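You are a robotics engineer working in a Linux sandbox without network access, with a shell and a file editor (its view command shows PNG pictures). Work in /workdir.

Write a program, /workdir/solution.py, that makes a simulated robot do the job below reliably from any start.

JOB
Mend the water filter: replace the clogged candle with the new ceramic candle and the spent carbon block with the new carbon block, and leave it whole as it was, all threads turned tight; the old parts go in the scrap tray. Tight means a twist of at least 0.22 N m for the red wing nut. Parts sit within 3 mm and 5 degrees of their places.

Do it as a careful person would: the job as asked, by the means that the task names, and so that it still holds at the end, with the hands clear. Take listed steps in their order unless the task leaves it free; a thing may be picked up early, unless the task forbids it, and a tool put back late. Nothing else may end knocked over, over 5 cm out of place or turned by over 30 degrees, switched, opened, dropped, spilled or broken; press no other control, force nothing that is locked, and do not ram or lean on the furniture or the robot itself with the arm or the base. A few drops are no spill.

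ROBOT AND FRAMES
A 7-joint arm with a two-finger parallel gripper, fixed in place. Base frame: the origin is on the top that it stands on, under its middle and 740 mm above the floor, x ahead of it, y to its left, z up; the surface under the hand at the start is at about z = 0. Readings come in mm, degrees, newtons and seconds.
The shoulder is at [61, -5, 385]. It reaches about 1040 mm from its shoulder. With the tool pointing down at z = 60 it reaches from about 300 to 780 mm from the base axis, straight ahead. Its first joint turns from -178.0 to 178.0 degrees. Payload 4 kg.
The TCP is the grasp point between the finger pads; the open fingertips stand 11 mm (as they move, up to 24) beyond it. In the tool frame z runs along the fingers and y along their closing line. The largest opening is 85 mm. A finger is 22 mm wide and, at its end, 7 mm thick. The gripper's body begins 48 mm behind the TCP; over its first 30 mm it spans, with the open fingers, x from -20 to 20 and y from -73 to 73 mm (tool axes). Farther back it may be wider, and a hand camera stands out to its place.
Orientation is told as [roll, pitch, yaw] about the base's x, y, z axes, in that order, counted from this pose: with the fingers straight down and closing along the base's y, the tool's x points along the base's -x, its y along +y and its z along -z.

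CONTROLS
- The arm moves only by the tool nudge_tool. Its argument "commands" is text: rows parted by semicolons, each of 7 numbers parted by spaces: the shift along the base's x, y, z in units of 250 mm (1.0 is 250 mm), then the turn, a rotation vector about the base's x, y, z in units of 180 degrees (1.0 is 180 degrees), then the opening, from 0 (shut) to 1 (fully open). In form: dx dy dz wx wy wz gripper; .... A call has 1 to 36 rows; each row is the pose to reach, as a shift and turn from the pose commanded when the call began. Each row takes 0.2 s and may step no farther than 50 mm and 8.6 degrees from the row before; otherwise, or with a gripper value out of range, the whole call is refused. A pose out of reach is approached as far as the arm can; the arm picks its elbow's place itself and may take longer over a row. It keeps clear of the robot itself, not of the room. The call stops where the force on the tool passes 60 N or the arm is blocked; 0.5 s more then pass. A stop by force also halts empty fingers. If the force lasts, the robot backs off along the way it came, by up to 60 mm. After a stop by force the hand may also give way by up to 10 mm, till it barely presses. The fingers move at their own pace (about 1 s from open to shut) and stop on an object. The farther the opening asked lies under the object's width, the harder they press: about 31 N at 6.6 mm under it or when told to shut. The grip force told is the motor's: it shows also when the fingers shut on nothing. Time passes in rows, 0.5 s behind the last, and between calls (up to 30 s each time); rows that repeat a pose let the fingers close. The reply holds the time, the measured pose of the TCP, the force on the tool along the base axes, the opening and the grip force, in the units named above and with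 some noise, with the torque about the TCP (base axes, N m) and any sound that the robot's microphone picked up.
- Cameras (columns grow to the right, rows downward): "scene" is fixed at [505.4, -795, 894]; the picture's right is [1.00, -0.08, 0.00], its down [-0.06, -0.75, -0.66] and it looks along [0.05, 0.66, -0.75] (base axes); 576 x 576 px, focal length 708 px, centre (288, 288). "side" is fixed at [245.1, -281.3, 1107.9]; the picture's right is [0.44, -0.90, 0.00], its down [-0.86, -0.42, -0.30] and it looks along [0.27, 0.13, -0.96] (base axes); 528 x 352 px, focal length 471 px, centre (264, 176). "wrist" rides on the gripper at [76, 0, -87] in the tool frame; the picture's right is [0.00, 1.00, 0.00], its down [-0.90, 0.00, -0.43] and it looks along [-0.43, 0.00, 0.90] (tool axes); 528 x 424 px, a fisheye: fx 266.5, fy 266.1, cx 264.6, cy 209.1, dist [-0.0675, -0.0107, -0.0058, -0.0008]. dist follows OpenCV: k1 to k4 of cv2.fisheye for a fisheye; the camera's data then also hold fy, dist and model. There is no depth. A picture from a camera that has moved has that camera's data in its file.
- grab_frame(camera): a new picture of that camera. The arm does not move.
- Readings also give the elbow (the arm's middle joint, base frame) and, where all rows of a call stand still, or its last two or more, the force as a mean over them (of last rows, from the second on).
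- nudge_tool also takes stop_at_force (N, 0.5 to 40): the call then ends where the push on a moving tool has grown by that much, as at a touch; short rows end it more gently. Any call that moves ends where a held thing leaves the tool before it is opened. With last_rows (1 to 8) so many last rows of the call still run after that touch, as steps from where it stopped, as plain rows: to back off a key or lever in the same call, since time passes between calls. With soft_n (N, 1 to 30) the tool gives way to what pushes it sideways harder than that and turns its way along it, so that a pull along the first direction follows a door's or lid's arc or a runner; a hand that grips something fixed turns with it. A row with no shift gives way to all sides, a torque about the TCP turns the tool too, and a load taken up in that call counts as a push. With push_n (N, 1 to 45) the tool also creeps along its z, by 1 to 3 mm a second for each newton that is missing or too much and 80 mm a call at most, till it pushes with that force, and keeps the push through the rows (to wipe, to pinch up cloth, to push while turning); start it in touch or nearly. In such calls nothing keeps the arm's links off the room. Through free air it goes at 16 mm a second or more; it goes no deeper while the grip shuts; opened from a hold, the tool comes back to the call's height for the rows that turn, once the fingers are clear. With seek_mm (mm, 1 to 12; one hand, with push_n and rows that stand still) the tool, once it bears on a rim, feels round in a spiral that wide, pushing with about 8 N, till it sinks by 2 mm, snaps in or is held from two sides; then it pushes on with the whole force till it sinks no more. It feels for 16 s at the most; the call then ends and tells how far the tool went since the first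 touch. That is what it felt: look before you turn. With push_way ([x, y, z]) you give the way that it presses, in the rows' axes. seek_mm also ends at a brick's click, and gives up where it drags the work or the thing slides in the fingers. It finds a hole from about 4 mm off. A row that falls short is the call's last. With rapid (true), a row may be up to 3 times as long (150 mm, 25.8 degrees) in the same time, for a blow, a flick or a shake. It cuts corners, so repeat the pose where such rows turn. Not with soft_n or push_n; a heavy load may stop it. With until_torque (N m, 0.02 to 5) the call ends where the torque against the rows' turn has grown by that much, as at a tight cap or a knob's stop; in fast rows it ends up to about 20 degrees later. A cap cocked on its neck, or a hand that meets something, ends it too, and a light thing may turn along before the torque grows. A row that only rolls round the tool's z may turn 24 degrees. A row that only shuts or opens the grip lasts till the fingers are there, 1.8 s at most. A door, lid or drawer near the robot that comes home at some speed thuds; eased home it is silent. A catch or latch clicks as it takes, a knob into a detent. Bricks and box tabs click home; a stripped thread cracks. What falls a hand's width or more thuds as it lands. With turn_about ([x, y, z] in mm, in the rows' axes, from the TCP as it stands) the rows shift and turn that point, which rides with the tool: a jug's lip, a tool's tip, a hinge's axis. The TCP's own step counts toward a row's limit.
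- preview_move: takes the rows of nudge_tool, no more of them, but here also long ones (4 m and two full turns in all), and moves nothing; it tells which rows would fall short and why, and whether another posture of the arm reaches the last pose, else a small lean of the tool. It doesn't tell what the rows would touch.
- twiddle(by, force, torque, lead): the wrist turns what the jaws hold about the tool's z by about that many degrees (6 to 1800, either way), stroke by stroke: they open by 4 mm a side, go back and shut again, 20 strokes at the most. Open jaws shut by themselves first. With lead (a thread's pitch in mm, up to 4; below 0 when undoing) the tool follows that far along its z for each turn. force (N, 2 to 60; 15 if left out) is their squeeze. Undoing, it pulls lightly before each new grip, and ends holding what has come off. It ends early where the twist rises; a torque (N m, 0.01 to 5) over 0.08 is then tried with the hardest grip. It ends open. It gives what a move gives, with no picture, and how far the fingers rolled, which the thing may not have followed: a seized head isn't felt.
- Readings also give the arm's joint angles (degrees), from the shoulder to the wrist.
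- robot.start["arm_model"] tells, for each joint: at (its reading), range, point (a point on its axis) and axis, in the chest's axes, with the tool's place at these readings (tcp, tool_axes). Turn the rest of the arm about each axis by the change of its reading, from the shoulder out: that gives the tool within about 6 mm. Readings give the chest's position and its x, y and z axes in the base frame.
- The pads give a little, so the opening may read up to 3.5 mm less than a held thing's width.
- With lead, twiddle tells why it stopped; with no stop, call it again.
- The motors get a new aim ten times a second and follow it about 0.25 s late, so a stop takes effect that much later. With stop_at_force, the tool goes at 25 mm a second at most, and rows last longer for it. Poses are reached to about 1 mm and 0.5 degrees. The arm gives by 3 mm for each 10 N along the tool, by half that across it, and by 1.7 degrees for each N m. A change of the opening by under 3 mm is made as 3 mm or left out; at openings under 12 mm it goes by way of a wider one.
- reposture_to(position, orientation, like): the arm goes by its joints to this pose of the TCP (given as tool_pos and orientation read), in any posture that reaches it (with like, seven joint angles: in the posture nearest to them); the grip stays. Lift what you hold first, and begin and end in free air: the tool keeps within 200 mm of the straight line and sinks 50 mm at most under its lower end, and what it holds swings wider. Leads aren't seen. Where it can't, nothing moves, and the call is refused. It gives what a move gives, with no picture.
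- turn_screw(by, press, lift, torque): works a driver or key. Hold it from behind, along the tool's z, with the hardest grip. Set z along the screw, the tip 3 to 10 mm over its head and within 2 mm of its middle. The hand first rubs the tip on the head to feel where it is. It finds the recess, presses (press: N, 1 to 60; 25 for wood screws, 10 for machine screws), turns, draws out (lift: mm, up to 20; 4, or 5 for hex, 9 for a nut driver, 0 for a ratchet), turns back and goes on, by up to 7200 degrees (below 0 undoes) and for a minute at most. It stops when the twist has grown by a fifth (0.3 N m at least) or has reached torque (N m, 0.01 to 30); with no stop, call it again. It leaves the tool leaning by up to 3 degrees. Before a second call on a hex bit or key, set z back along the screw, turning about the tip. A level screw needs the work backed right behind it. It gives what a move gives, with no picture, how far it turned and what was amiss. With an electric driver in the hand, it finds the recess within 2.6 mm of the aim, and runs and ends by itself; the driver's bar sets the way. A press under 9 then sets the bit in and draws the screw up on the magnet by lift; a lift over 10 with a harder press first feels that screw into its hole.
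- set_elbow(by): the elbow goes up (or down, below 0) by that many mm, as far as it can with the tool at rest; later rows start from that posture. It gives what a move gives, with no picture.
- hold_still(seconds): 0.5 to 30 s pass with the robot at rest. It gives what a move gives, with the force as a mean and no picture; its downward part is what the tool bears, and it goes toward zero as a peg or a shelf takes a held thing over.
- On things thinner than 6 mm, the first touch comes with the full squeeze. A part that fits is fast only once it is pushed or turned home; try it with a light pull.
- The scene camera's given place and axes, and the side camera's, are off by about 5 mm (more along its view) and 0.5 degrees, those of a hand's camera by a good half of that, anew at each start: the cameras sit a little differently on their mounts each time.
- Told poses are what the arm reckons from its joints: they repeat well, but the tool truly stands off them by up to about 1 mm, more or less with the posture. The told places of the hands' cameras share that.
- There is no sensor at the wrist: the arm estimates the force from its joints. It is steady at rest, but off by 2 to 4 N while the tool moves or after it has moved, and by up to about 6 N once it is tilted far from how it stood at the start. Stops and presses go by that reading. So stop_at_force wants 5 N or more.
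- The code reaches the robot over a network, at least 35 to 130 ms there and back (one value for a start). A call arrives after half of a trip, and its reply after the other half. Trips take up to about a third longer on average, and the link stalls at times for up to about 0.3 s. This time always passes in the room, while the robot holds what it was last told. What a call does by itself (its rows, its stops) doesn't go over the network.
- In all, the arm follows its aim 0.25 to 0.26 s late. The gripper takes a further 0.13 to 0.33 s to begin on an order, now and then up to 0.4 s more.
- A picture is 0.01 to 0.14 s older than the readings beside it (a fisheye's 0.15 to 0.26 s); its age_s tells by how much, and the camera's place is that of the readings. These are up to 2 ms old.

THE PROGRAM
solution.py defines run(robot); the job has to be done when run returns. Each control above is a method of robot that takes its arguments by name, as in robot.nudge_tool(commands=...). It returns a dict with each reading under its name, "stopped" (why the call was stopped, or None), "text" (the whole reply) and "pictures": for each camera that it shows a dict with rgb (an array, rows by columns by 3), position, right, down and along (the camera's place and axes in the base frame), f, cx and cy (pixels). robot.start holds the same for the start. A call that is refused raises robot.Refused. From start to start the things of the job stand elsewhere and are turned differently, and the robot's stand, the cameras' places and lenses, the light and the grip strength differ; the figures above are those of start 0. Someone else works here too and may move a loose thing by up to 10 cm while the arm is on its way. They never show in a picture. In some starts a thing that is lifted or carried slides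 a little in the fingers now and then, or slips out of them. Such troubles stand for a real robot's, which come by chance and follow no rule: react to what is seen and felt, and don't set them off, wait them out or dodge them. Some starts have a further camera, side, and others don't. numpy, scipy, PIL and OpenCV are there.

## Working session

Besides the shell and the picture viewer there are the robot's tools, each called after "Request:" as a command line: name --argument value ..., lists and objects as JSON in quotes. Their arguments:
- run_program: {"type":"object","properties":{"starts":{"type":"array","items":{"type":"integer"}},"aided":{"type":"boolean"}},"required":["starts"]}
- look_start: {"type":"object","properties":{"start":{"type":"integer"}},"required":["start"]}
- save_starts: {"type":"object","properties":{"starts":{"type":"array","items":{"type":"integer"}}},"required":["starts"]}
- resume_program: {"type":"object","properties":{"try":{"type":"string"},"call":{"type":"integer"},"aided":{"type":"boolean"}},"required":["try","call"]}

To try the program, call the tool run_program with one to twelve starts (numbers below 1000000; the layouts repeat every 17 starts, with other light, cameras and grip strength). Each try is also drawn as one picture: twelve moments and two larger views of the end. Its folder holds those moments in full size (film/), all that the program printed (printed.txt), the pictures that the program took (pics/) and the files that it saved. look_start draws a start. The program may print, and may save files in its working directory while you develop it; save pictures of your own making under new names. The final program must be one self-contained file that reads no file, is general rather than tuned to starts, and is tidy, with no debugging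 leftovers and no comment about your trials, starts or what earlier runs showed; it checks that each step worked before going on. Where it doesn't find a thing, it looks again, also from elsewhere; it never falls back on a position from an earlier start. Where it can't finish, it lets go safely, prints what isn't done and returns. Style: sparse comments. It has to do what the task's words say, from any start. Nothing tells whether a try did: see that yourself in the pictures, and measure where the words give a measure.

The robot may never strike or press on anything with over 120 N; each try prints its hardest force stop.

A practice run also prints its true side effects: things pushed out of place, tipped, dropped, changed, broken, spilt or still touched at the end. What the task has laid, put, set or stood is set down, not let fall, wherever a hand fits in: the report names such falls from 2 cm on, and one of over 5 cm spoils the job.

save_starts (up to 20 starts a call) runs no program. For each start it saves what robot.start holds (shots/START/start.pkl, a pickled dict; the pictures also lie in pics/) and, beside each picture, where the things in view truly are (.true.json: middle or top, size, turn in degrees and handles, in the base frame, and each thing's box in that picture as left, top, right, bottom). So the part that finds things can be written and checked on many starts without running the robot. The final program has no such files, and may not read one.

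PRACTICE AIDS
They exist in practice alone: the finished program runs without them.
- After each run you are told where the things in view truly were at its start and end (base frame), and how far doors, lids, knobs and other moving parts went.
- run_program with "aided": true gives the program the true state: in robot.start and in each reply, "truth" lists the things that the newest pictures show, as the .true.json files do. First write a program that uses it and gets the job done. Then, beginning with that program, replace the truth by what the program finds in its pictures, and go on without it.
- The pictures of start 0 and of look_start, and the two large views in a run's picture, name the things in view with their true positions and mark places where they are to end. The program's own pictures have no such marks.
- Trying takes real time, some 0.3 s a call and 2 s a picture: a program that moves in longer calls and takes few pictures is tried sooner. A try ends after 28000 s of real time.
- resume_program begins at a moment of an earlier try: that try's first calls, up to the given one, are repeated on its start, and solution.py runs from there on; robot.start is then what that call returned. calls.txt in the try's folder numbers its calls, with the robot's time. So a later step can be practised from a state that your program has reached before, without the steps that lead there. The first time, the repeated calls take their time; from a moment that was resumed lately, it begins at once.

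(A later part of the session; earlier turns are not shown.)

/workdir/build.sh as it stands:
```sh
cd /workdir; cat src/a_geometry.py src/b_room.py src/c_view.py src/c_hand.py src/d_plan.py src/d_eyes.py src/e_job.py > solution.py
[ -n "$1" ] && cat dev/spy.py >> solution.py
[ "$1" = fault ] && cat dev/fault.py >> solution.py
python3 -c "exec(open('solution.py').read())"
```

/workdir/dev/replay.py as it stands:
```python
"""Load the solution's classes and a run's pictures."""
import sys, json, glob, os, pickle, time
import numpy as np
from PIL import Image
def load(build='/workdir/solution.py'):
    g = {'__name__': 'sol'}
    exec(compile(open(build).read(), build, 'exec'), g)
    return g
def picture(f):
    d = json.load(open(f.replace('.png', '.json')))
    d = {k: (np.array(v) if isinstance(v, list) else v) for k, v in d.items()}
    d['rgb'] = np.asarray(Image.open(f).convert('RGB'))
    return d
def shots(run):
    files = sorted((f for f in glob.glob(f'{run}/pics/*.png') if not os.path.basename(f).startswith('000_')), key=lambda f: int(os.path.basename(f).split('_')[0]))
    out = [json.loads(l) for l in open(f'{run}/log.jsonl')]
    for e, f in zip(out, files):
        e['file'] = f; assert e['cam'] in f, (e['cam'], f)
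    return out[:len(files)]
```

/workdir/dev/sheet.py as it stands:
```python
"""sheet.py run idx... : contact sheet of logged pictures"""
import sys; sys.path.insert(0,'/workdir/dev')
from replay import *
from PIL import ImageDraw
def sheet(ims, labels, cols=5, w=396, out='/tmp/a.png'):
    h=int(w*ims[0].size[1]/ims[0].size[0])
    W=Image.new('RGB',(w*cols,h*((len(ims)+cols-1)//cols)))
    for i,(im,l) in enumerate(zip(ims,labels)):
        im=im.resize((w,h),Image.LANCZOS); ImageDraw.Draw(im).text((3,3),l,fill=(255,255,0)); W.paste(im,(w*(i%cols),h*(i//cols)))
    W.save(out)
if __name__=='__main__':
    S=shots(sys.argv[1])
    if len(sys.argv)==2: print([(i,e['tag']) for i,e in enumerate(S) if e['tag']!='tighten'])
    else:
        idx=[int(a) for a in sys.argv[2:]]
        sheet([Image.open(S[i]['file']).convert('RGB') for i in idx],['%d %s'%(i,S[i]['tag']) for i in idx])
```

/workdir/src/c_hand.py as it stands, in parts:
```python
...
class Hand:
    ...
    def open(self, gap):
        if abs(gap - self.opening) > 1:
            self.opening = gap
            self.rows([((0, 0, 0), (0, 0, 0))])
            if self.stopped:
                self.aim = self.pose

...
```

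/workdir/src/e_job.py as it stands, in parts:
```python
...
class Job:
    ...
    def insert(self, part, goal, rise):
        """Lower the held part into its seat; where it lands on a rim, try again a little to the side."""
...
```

Request:
run_program --starts '[204,205,206,207,208,209,210,211,212,213,214,215]'

```text
start 204: the program ran to its end; ended at 1015 s after 665 calls; force stops 0; side effects: none; picture: runs/025_start204/film.png
truly, at the start (base frame, mm): filter base middle [614.0, -102.0, 94.0], turned -56.0 degrees; new ceramic candle middle [274.0, -116.0, 55.0], turned 129.0 degrees; filter bell middle [572.0, -51.0, 98.0], turned -56.0 degrees; new carbon block middle [454.0, 81.0, 54.0], turned 12.0 degrees; filter bell middle [636.0, -145.0, 98.0], turned -56.0 degrees; clamp bar middle [604.0, -98.0, 163.0], turned -56.0 degrees; red wing nut middle [604.0, -98.0, 178.0], turned -56.0 degrees; clogged candle middle [572.0, -51.0, 85.0], turned -56.0 degrees; spent carbon block middle [636.0, -145.0, 84.0], turned -56.0 degrees; twin scrap top [757.0, -375.0, 4.0], turned -45.0 degrees; leaflet middle [535.0, 298.0, 133.0], turned -48.0 degrees
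truly, at the end (base frame, mm): filter base middle [614.0, -102.0, 94.0], turned -56.0 degrees; new ceramic candle middle [572.0, -51.0, 85.0], turned -123.0 degrees; filter bell middle [572.0, -51.0, 98.0], turned -56.0 degrees; new carbon block middle [635.0, -145.0, 84.0], turned 31.0 degrees; filter bell middle [636.0, -146.0, 97.0], turned -56.0 degrees; clamp bar middle [604.0, -98.0, 163.0], turned -56.0 degrees; red wing nut middle [604.0, -98.0, 178.0], turned -132.0 degrees; clogged candle middle [725.0, -342.0, 59.0], turned -76.0 degrees; spent carbon block middle [749.0, -404.0, 58.0], turned 60.0 degrees; twin scrap top [757.0, -375.0, 4.0], turned -45.0 degrees; scrap tray middle [757.0, -375.0, 18.0], turned -45.0 degrees
The filter is mended.

start 205: the program ran to its end; ended at 1035 s after 673 calls; force stops 0; side effects: none; picture: runs/025_start205/film.png
truly, at the start (base frame, mm): filter base middle [347.0, -154.0, 94.0], turned -35.0 degrees; new ceramic candle middle [224.0, 13.0, 55.0], turned 37.0 degrees; filter bell middle [290.0, -121.0, 98.0], turned -35.0 degrees; new carbon block middle [238.0, 229.0, 54.0], turned 27.0 degrees; filter bell middle [383.0, -187.0, 98.0], turned -35.0 degrees; clamp bar middle [337.0, -154.0, 163.0], turned -35.0 degrees; red wing nut middle [337.0, -154.0, 178.0], turned -35.0 degrees; clogged candle middle [290.0, -121.0, 85.0], turned -35.0 degrees; spent carbon block middle [383.0, -187.0, 84.0], turned -35.0 degrees; twin scrap top [615.0, -304.0, 4.0], turned -45.0 degrees
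truly, at the end (base frame, mm): filter base middle [347.0, -154.0, 94.0], turned -36.0 degrees; new ceramic candle middle [290.0, -121.0, 85.0], turned 106.0 degrees; filter bell middle [289.0, -121.0, 98.0], turned -38.0 degrees; new carbon block middle [382.0, -187.0, 84.0], turned -84.0 degrees; filter bell middle [382.0, -187.0, 98.0], turned -38.0 degrees; clamp bar middle [382.0, -186.0, 169.0], turned -34.0 degrees; red wing nut middle [337.0, -154.0, 178.0], turned -37.0 degrees; clogged candle middle [647.0, -336.0, 59.0], turned -45.0 degrees; spent carbon block middle [585.0, -271.0, 58.0], turned -60.0 degrees; twin scrap top [615.0, -304.0, 4.0], turned -45.0 degrees; scrap tray middle [615.0, -304.0, 18.0], turned -45.0 degrees
Setback: the clamp bar slipped out.
The filter is mended.

start 206: the program ran to its end; ended at 892 s after 600 calls; force stops 0; side effects: none; picture: runs/025_start206/film.png
truly, at the start (base frame, mm): filter base middle [452.0, -273.0, 94.0], turned -27.0 degrees; new ceramic candle middle [294.0, -97.0, 55.0], turned 134.0 degrees; filter bell middle [391.0, -248.0, 98.0], turned -27.0 degrees; new carbon block middle [630.0, -166.0, 54.0], turned 167.0 degrees; filter bell middle [493.0, -301.0, 98.0], turned -27.0 degrees; clamp bar middle [442.0, -274.0, 163.0], turned -27.0 degrees; red wing nut middle [442.0, -274.0, 178.0], turned -27.0 degrees; clogged candle middle [391.0, -248.0, 85.0], turned -27.0 degrees; spent carbon block middle [493.0, -301.0, 84.0], turned -27.0 degrees; twin scrap top [721.0, -410.0, 4.0], turned -45.0 degrees
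truly, at the end (base frame, mm): filter base middle [452.0, -273.0, 94.0], turned -27.0 degrees; new ceramic candle middle [392.0, -248.0, 85.0], turned 1.0 degrees; filter bell middle [391.0, -248.0, 98.0], turned -24.0 degrees; new carbon block middle [493.0, -301.0, 84.0], turned 19.0 degrees; filter bell middle [493.0, -301.0, 97.0], turned -27.0 degrees; clamp bar middle [442.0, -275.0, 163.0], turned -28.0 degrees; red wing nut middle [442.0, -274.0, 178.0], turned -87.0 degrees; clogged candle middle [680.0, -367.0, 59.0], turned -16.0 degrees; spent carbon block middle [732.0, -420.0, 58.0], turned 90.0 degrees; twin scrap top [721.0, -410.0, 4.0], turned -45.0 degrees; scrap tray middle [721.0, -410.0, 18.0], turned -45.0 degrees
The filter is mended.

start 207: the program ran to its end; ended at 1012 s after 641 calls; force stops 0; side effects: none; picture: runs/025_start207/film.png
truly, at the start (base frame, mm): filter base middle [621.0, -186.0, 94.0], turned -36.0 degrees; new ceramic candle middle [442.0, -192.0, 55.0], turned 84.0 degrees; filter bell middle [564.0, -153.0, 98.0], turned -36.0 degrees; new carbon block middle [432.0, 121.0, 54.0], turned -74.0 degrees; filter bell middle [657.0, -220.0, 98.0], turned -36.0 degrees; clamp bar middle [610.0, -187.0, 163.0], turned -36.0 degrees; red wing nut middle [610.0, -187.0, 178.0], turned -36.0 degrees; clogged candle middle [564.0, -153.0, 85.0], turned -36.0 degrees; spent carbon block middle [657.0, -220.0, 84.0], turned -36.0 degrees; twin scrap top [792.0, -410.0, 4.0], turned -45.0 degrees
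truly, at the end (base frame, mm): filter base middle [621.0, -186.0, 94.0], turned -36.0 degrees; new ceramic candle middle [564.0, -153.0, 85.0], turned 108.0 degrees; filter bell middle [564.0, -153.0, 98.0], turned -36.0 degrees; new carbon block middle [657.0, -219.0, 84.0], turned 9.0 degrees; filter bell middle [657.0, -220.0, 97.0], turned -36.0 degrees; clamp bar middle [611.0, -187.0, 163.0], turned -36.0 degrees; red wing nut middle [610.0, -187.0, 178.0], turned -99.0 degrees; clogged candle middle [749.0, -367.0, 59.0], turned -60.0 degrees; spent carbon block middle [825.0, -441.0, 58.0], turned -135.0 degrees; twin scrap top [792.0, -410.0, 4.0], turned -45.0 degrees; scrap tray middle [792.0, -410.0, 18.0], turned -45.0 degrees
The filter is mended.

start 208: the program ran to its end; ended at 910 s after 607 calls; force stops 0; side effects: none; picture: runs/025_start208/film.png
truly, at the start (base frame, mm): filter base middle [494.0, -206.0, 94.0], turned -67.0 degrees; new ceramic candle middle [596.0, 40.0, 55.0], turned 23.0 degrees; filter bell middle [463.0, -148.0, 98.0], turned -67.0 degrees; new carbon block middle [379.0, -27.0, 54.0], turned 76.0 degrees; filter bell middle [508.0, -253.0, 98.0], turned -67.0 degrees; clamp bar middle [485.0, -200.0, 163.0], turned -67.0 degrees; red wing nut middle [485.0, -200.0, 178.0], turned -67.0 degrees; clogged candle middle [463.0, -148.0, 85.0], turned -67.0 degrees; spent carbon block middle [508.0, -253.0, 84.0], turned -67.0 degrees; twin scrap top [757.0, -375.0, 4.0], turned -45.0 degrees
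truly, at the end (base frame, mm): filter base middle [494.0, -206.0, 94.0], turned -67.0 degrees; new ceramic candle middle [463.0, -147.0, 85.0], turned 16.0 degrees; filter bell middle [463.0, -147.0, 98.0], turned -66.0 degrees; new carbon block middle [507.0, -253.0, 84.0], turned 54.0 degrees; filter bell middle [508.0, -253.0, 97.0], turned -71.0 degrees; clamp bar middle [485.0, -200.0, 163.0], turned -67.0 degrees; red wing nut middle [485.0, -200.0, 178.0], turned -127.0 degrees; clogged candle middle [724.0, -341.0, 59.0], turned -79.0 degrees; spent carbon block middle [748.0, -403.0, 58.0], turned 60.0 degrees; twin scrap top [757.0, -375.0, 4.0], turned -45.0 degrees; scrap tray middle [757.0, -375.0, 18.0], turned -45.0 degrees
The filter is mended.

start 209: the program ran to its end; ended at 896 s after 583 calls; force stops 0; side effects: none; picture: runs/025_start209/film.png
truly, at the start (base frame, mm): filter base middle [608.0, -118.0, 94.0], turned -21.0 degrees; new ceramic candle middle [534.0, 108.0, 55.0], turned 123.0 degrees; filter bell middle [544.0, -100.0, 98.0], turned -21.0 degrees; new carbon block middle [382.0, -127.0, 54.0], turned 156.0 degrees; filter bell middle [650.0, -142.0, 98.0], turned -21.0 degrees; clamp bar middle [597.0, -121.0, 163.0], turned -21.0 degrees; red wing nut middle [597.0, -121.0, 178.0], turned -21.0 degrees; clogged candle middle [544.0, -100.0, 85.0], turned -21.0 degrees; spent carbon block middle [650.0, -142.0, 84.0], turned -21.0 degrees; twin scrap top [757.0, -375.0, 4.0], turned -45.0 degrees; leaflet middle [673.0, 217.0, 133.0], turned -35.0 degrees
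truly, at the end (base frame, mm): filter base middle [608.0, -118.0, 94.0], turned -21.0 degrees; new ceramic candle middle [544.0, -100.0, 85.0], turned 147.0 degrees; filter bell middle [544.0, -101.0, 98.0], turned -22.0 degrees; new carbon block middle [651.0, -142.0, 84.0], turned -165.0 degrees; filter bell middle [650.0, -142.0, 97.0], turned -21.0 degrees; clamp bar middle [597.0, -121.0, 163.0], turned -21.0 degrees; red wing nut middle [597.0, -121.0, 178.0], turned -75.0 degrees; clogged candle middle [725.0, -342.0, 59.0], turned -45.0 degrees; spent carbon block middle [789.0, -406.0, 58.0], turned 105.0 degrees; twin scrap top [757.0, -375.0, 4.0], turned -45.0 degrees; scrap tray middle [757.0, -375.0, 18.0], turned -45.0 degrees
The filter is mended.

start 210: the program ran to its end; ended at 975 s after 629 calls; force stops 0; side effects: none; picture: runs/025_start210/film.png
truly, at the start (base frame, mm): filter base middle [408.0, -102.0, 94.0], turned -48.0 degrees; new ceramic candle middle [296.0, 157.0, 55.0], turned 168.0 degrees; filter bell middle [359.0, -58.0, 98.0], turned -48.0 degrees; new carbon block middle [244.0, 44.0, 54.0], turned -165.0 degrees; filter bell middle [435.0, -143.0, 98.0], turned -48.0 degrees; clamp bar middle [397.0, -100.0, 163.0], turned -48.0 degrees; red wing nut middle [397.0, -100.0, 178.0], turned -48.0 degrees; clogged candle middle [359.0, -58.0, 85.0], turned -48.0 degrees; spent carbon block middle [435.0, -143.0, 84.0], turned -48.0 degrees; twin scrap top [651.0, -269.0, 4.0], turned -45.0 degrees
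truly, at the end (base frame, mm): filter base middle [408.0, -102.0, 94.0], turned -48.0 degrees; new ceramic candle middle [359.0, -58.0, 85.0], turned 120.0 degrees; filter bell middle [359.0, -57.0, 98.0], turned -48.0 degrees; new carbon block middle [435.0, -143.0, 84.0], turned 176.0 degrees; filter bell middle [435.0, -143.0, 98.0], turned -49.0 degrees; clamp bar middle [398.0, -101.0, 163.0], turned -48.0 degrees; red wing nut middle [397.0, -100.0, 178.0], turned -100.0 degrees; clogged candle middle [685.0, -301.0, 59.0], turned -60.0 degrees; spent carbon block middle [621.0, -237.0, 58.0], turned -61.0 degrees; twin scrap top [651.0, -269.0, 4.0], turned -45.0 degrees; scrap tray middle [651.0, -269.0, 18.0], turned -45.0 degrees
Setback: the wing nut slipped out.
The filter is mended.

start 211: the program ran to its end; ended at 918 s after 591 calls; force stops 0; side effects: none; picture: runs/025_start211/film.png
truly, at the start (base frame, mm): filter base middle [289.0, -276.0, 94.0], turned -16.0 degrees; new ceramic candle middle [190.0, -108.0, 20.0], turned -91.0 degrees; filter bell middle [224.0, -264.0, 98.0], turned -16.0 degrees; new carbon block middle [454.0, -105.0, 54.0], turned 19.0 degrees; filter bell middle [333.0, -296.0, 98.0], turned -16.0 degrees; clamp bar middle [279.0, -280.0, 163.0], turned -16.0 degrees; red wing nut middle [279.0, -280.0, 178.0], turned -16.0 degrees; clogged candle middle [224.0, -264.0, 85.0], turned -16.0 degrees; spent carbon block middle [333.0, -296.0, 84.0], turned -16.0 degrees; twin scrap top [615.0, -375.0, 4.0], turned -45.0 degrees
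truly, at the end (base frame, mm): filter base middle [289.0, -276.0, 94.0], turned -16.0 degrees; new ceramic candle middle [224.0, -264.0, 85.0], turned -31.0 degrees; filter bell middle [224.0, -264.0, 98.0], turned -16.0 degrees; new carbon block middle [333.0, -296.0, 84.0], turned -136.0 degrees; filter bell middle [334.0, -296.0, 98.0], turned -16.0 degrees; clamp bar middle [279.0, -280.0, 163.0], turned -16.0 degrees; red wing nut middle [280.0, -280.0, 184.0], turned -34.0 degrees; clogged candle middle [584.0, -343.0, 59.0], turned 0.0 degrees; spent carbon block middle [646.0, -408.0, 58.0], turned 60.0 degrees; twin scrap top [615.0, -375.0, 4.0], turned -45.0 degrees
Setback: the wing nut slipped out.
Setback: the clamp bar slipped out.
Stopped: the wing nut is not to be found. Not done: put back the wing nut; tighten the wing nut; check the result.

start 212: the program ran to its end; ended at 935 s after 606 calls; force stops 0; side effects: none; picture: runs/025_start212/film.png
truly, at the start (base frame, mm): filter base middle [430.0, -263.0, 94.0], turned -59.0 degrees; new ceramic candle middle [349.0, -36.0, 55.0], turned 96.0 degrees; filter bell middle [390.0, -210.0, 98.0], turned -59.0 degrees; new carbon block middle [284.0, 46.0, 54.0], turned -4.0 degrees; filter bell middle [449.0, -307.0, 98.0], turned -59.0 degrees; clamp bar middle [420.0, -259.0, 163.0], turned -59.0 degrees; red wing nut middle [420.0, -259.0, 178.0], turned -59.0 degrees; clogged candle middle [390.0, -210.0, 85.0], turned -59.0 degrees; spent carbon block middle [449.0, -307.0, 84.0], turned -59.0 degrees; twin scrap top [686.0, -445.0, 4.0], turned -45.0 degrees
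truly, at the end (base frame, mm): filter base middle [430.0, -263.0, 94.0], turned -59.0 degrees; new ceramic candle middle [390.0, -210.0, 85.0], turned 68.0 degrees; filter bell middle [390.0, -210.0, 98.0], turned -58.0 degrees; new carbon block middle [449.0, -307.0, 84.0], turned -18.0 degrees; filter bell middle [450.0, -307.0, 97.0], turned -59.0 degrees; clamp bar middle [420.0, -259.0, 163.0], turned -59.0 degrees; red wing nut middle [420.0, -259.0, 178.0], turned -118.0 degrees; clogged candle middle [645.0, -402.0, 59.0], turned -60.0 degrees; spent carbon block middle [698.0, -456.0, 58.0], turned 60.0 degrees; twin scrap top [686.0, -446.0, 4.0], turned -45.0 degrees; scrap tray middle [686.0, -446.0, 18.0], turned -45.0 degrees
The filter is mended.

start 213: the program ran to its end; ended at 935 s after 634 calls; force stops 0; side effects: none; picture: runs/025_start213/film.png
truly, at the start (base frame, mm): filter base middle [602.0, -131.0, 94.0], turned -42.0 degrees; new ceramic candle middle [464.0, 34.0, 55.0], turned -78.0 degrees; filter bell middle [550.0, -91.0, 98.0], turned -42.0 degrees; new carbon block middle [269.0, 73.0, 54.0], turned -68.0 degrees; filter bell middle [634.0, -168.0, 98.0], turned -42.0 degrees; clamp bar middle [592.0, -130.0, 163.0], turned -42.0 degrees; red wing nut middle [592.0, -130.0, 178.0], turned -42.0 degrees; clogged candle middle [550.0, -91.0, 85.0], turned -42.0 degrees; spent carbon block middle [634.0, -168.0, 84.0], turned -42.0 degrees; twin scrap top [757.0, -375.0, 4.0], turned -45.0 degrees
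truly, at the end (base frame, mm): filter base middle [602.0, -131.0, 94.0], turned -43.0 degrees; new ceramic candle middle [549.0, -91.0, 85.0], turned -90.0 degrees; filter bell middle [550.0, -91.0, 98.0], turned -42.0 degrees; new carbon block middle [633.0, -168.0, 84.0], turned -80.0 degrees; filter bell middle [634.0, -168.0, 97.0], turned -42.0 degrees; clamp bar middle [592.0, -130.0, 163.0], turned -43.0 degrees; red wing nut middle [592.0, -130.0, 178.0], turned -105.0 degrees; clogged candle middle [725.0, -342.0, 59.0], turned -60.0 degrees; spent carbon block middle [748.0, -404.0, 58.0], turned 60.0 degrees; twin scrap top [757.0, -375.0, 4.0], turned -45.0 degrees; scrap tray middle [757.0, -375.0, 18.0], turned -45.0 degrees
The filter is mended.

start 214: the program ran to its end; ended at 1124 s after 690 calls; force stops 0; side effects: none; picture: runs/025_start214/film.png
truly, at the start (base frame, mm): filter base middle [684.0, -229.0, 94.0], turned 101.0 degrees; new ceramic candle middle [782.0, -567.0, 55.0], turned -72.0 degrees; filter bell middle [702.0, -292.0, 98.0], turned 101.0 degrees; new carbon block middle [892.0, -419.0, 54.0], turned -97.0 degrees; filter bell middle [681.0, -180.0, 98.0], turned 101.0 degrees; clamp bar middle [692.0, -236.0, 163.0], turned 101.0 degrees; red wing nut middle [692.0, -236.0, 178.0], turned 101.0 degrees; clogged candle middle [702.0, -292.0, 85.0], turned 101.0 degrees; spent carbon block middle [681.0, -180.0, 84.0], turned 101.0 degrees; twin scrap top [375.0, 21.0, 4.0], turned 135.0 degrees; leaflet middle [501.0, -593.0, 133.0], turned 134.0 degrees
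truly, at the end (base frame, mm): filter base middle [684.0, -229.0, 94.0], turned 101.0 degrees; new ceramic candle middle [703.0, -293.0, 85.0], turned -152.0 degrees; filter bell middle [703.0, -293.0, 98.0], turned 101.0 degrees; new carbon block middle [681.0, -180.0, 84.0], turned 139.0 degrees; filter bell middle [681.0, -180.0, 97.0], turned 101.0 degrees; clamp bar middle [692.0, -237.0, 163.0], turned 101.0 degrees; red wing nut middle [692.0, -236.0, 178.0], turned 37.0 degrees; clogged candle middle [409.0, -10.0, 59.0], turned 59.0 degrees; spent carbon block middle [343.0, 51.0, 58.0], turned 150.0 degrees; twin scrap top [375.0, 21.0, 4.0], turned 135.0 degrees; scrap tray middle [375.0, 21.0, 18.0], turned 135.0 degrees
The filter is mended.

start 215: the program ran to its end; ended at 1088 s after 766 calls; force stops 0; side effects: none; picture: runs/025_start215/film.png
truly, at the start (base frame, mm): filter base middle [495.0, -221.0, 94.0], turned -59.0 degrees; new ceramic candle middle [413.0, 46.0, 55.0], turned 103.0 degrees; filter bell middle [456.0, -167.0, 98.0], turned -59.0 degrees; new carbon block middle [509.0, 41.0, 54.0], turned 30.0 degrees; filter bell middle [514.0, -265.0, 98.0], turned -59.0 degrees; clamp bar middle [485.0, -216.0, 163.0], turned -59.0 degrees; red wing nut middle [485.0, -216.0, 178.0], turned -59.0 degrees; clogged candle middle [456.0, -167.0, 85.0], turned -59.0 degrees; spent carbon block middle [514.0, -265.0, 84.0], turned -59.0 degrees; twin scrap top [721.0, -410.0, 4.0], turned -45.0 degrees
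truly, at the end (base frame, mm): filter base middle [495.0, -221.0, 94.0], turned -59.0 degrees; new ceramic candle middle [456.0, -167.0, 85.0], turned 73.0 degrees; filter bell middle [457.0, -168.0, 98.0], turned -59.0 degrees; new carbon block middle [514.0, -266.0, 84.0], turned 120.0 degrees; filter bell middle [514.0, -266.0, 97.0], turned -59.0 degrees; clamp bar middle [485.0, -217.0, 163.0], turned -59.0 degrees; red wing nut middle [485.0, -216.0, 178.0], turned -119.0 degrees; clogged candle middle [679.0, -367.0, 59.0], turned -60.0 degrees; spent carbon block middle [734.0, -421.0, 58.0], turned 60.0 degrees; twin scrap top [721.0, -410.0, 4.0], turned -45.0 degrees; scrap tray middle [721.0, -410.0, 18.0], turned -45.0 degrees
Setback: the clamp bar does not go into its seat.
The filter is mended.
```

```bash
cd /workdir; ls runs/025_start205/pics | wc -l; python3 - <<'E'
import sys,glob,os; sys.path.insert(0,'dev')
from sheet import *
def last(run,n,skip=0,out='/tmp/a.png'):
    F=sorted(glob.glob(f'runs/{run}/pics/*.png'),key=lambda f:int(os.path.basename(f).split('_')[0]))
    F=F[len(F)-n-skip:len(F)-skip]
    sheet([Image.open(f).convert('RGB') for f in F],[os.path.basename(f) for f in F],5,396,out)
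last('025_start205',25); last('025_start211',10,19,'/tmp/b.png')
E
ls runs/025_start211/pics | grep png | wc -l
```

```text
216
117
```

View /tmp/a.png

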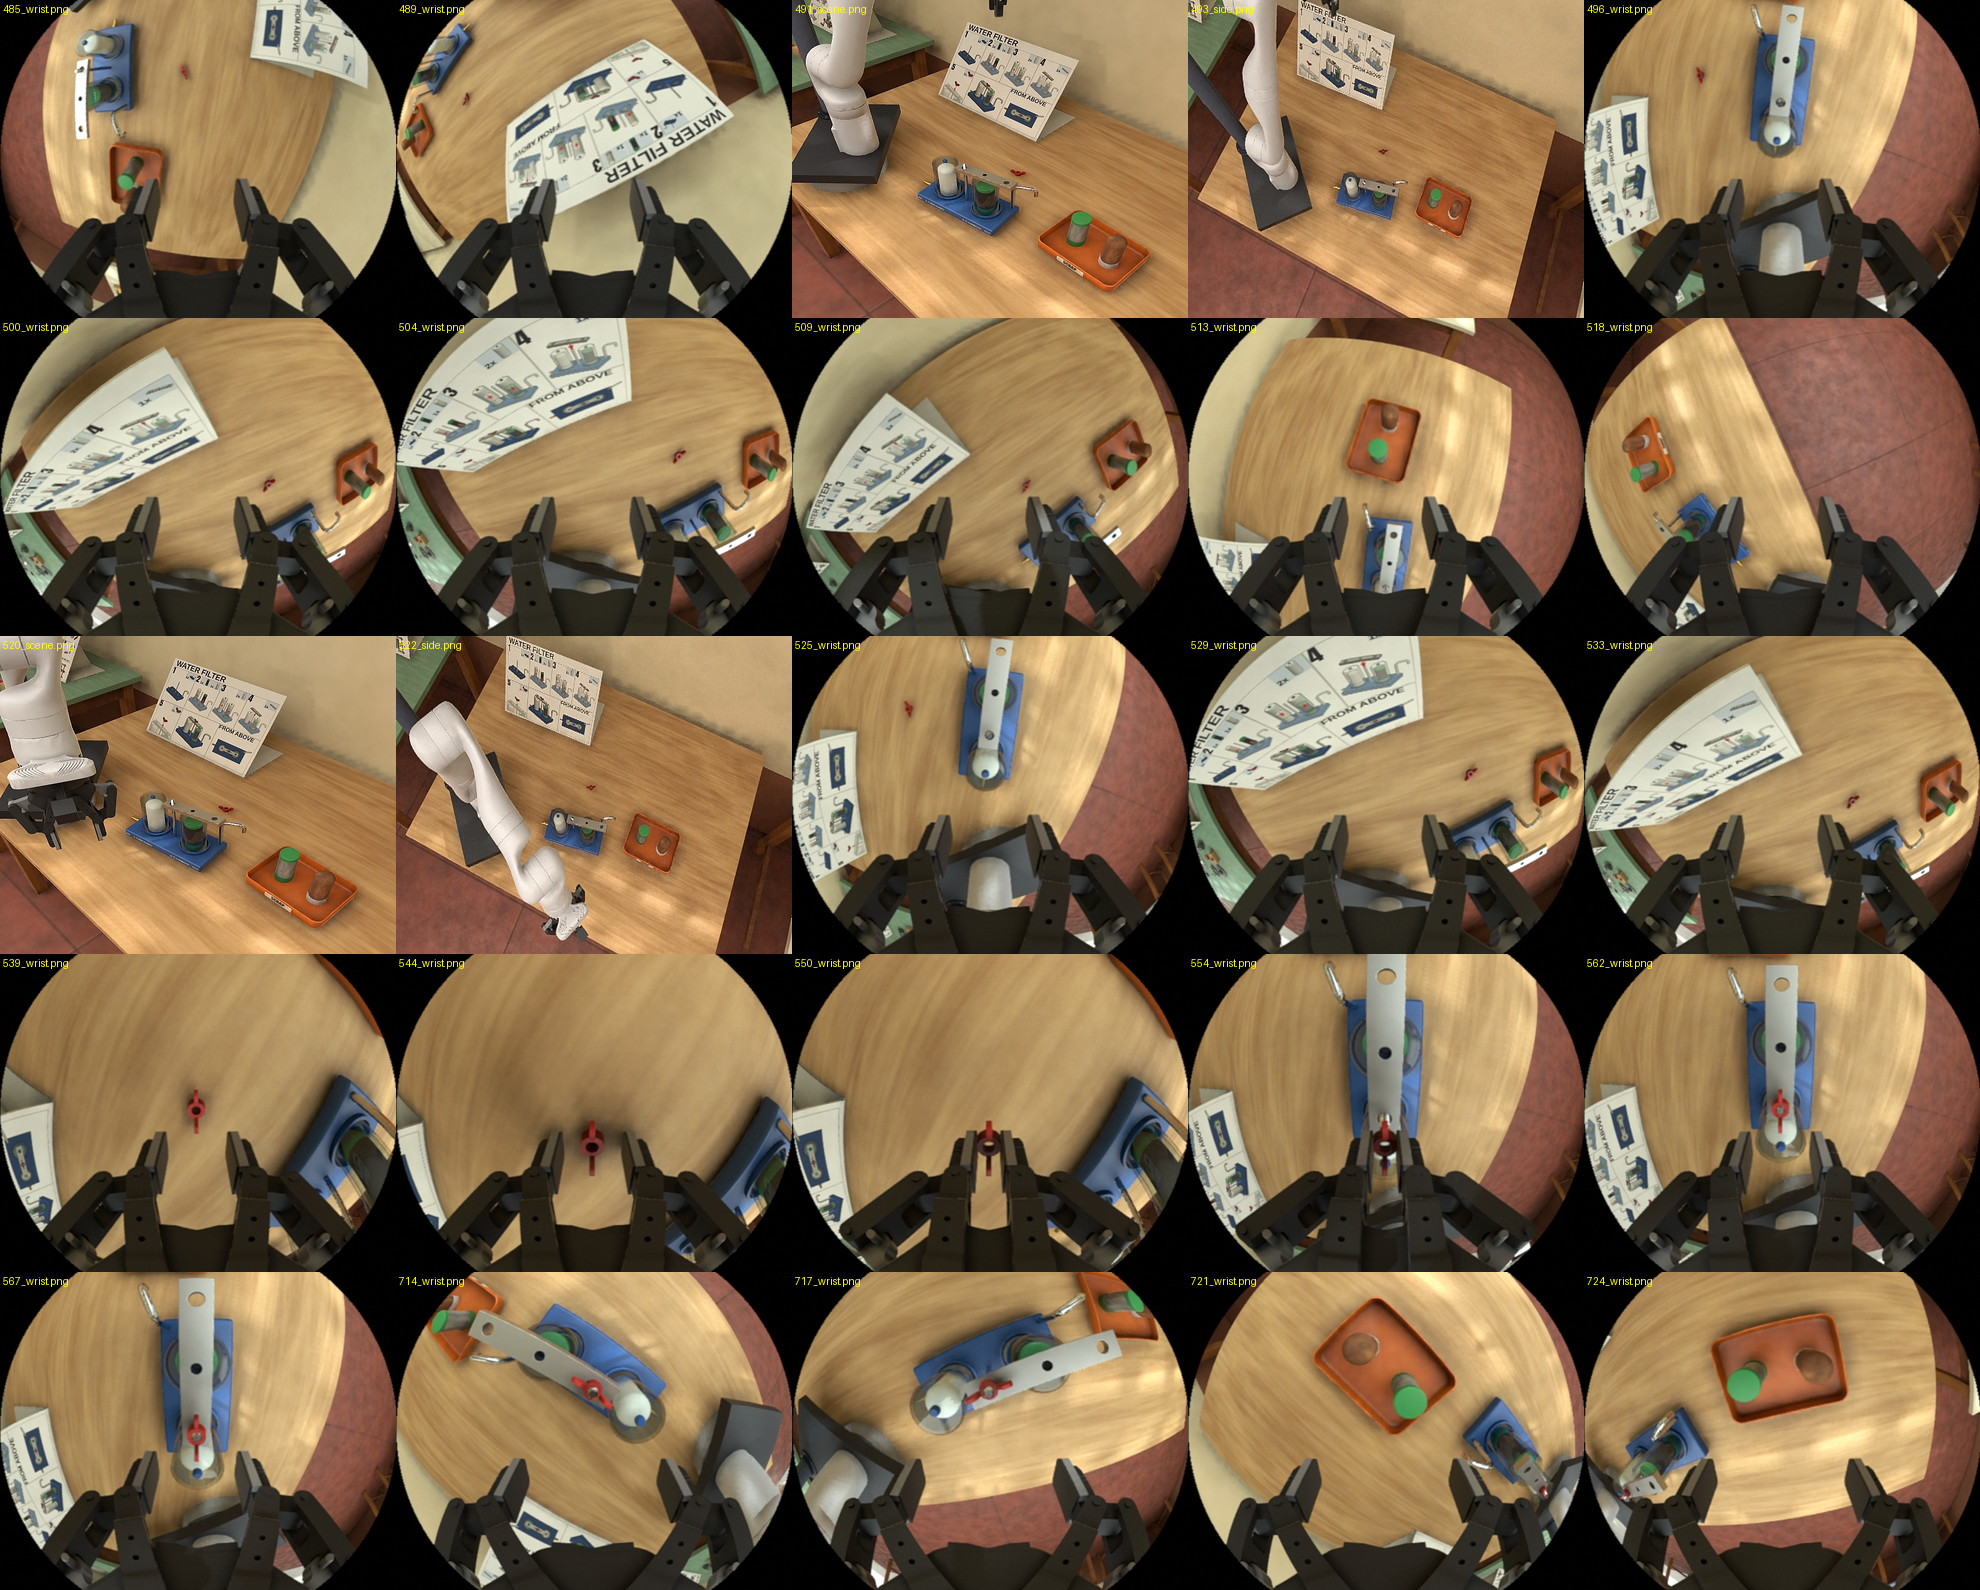

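View /tmp/b.png

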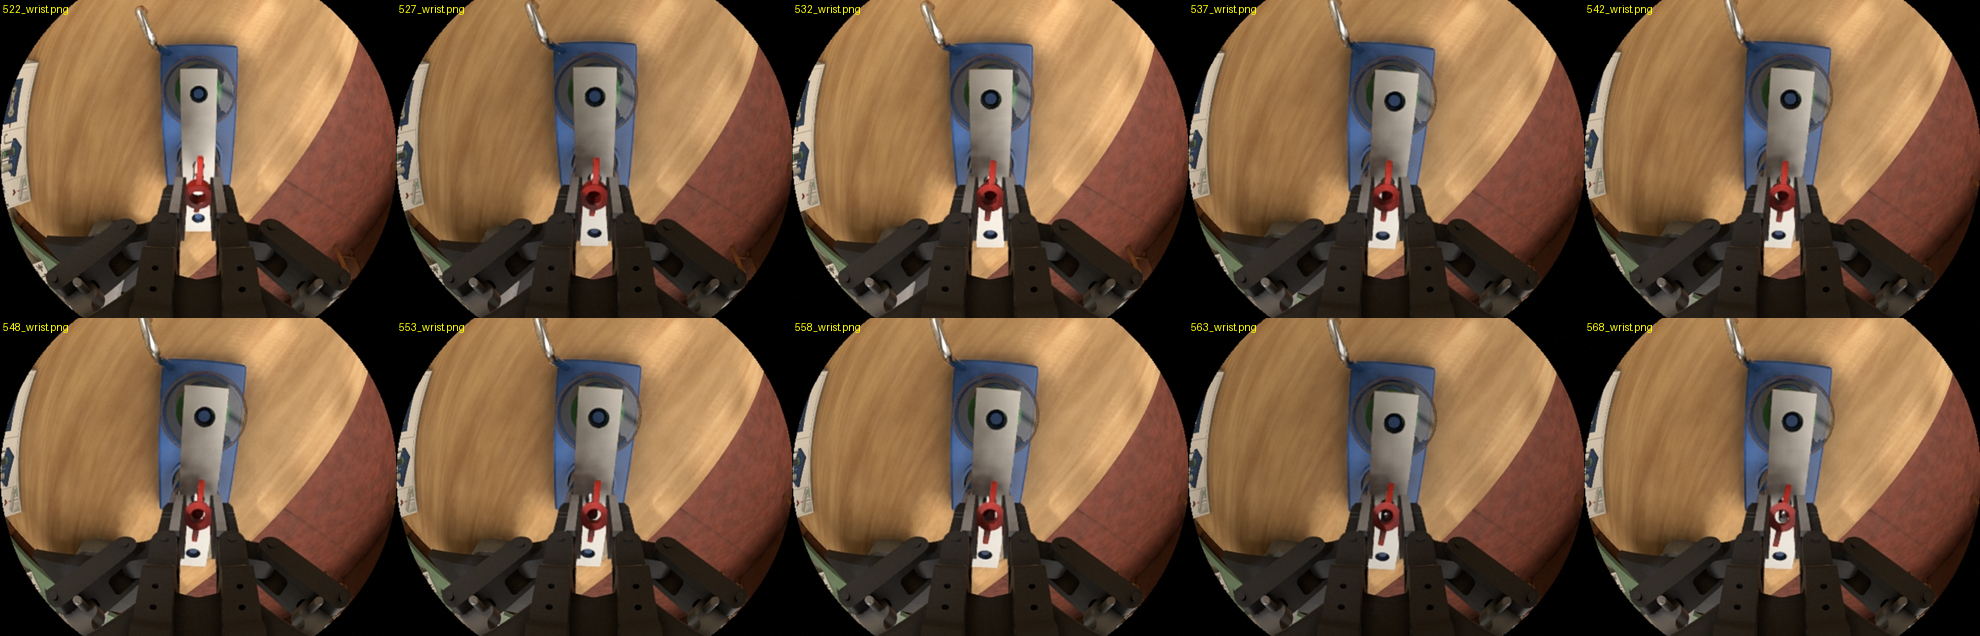

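```bash
cd /workdir; sh build.sh dev
```

```text
(no output)
```

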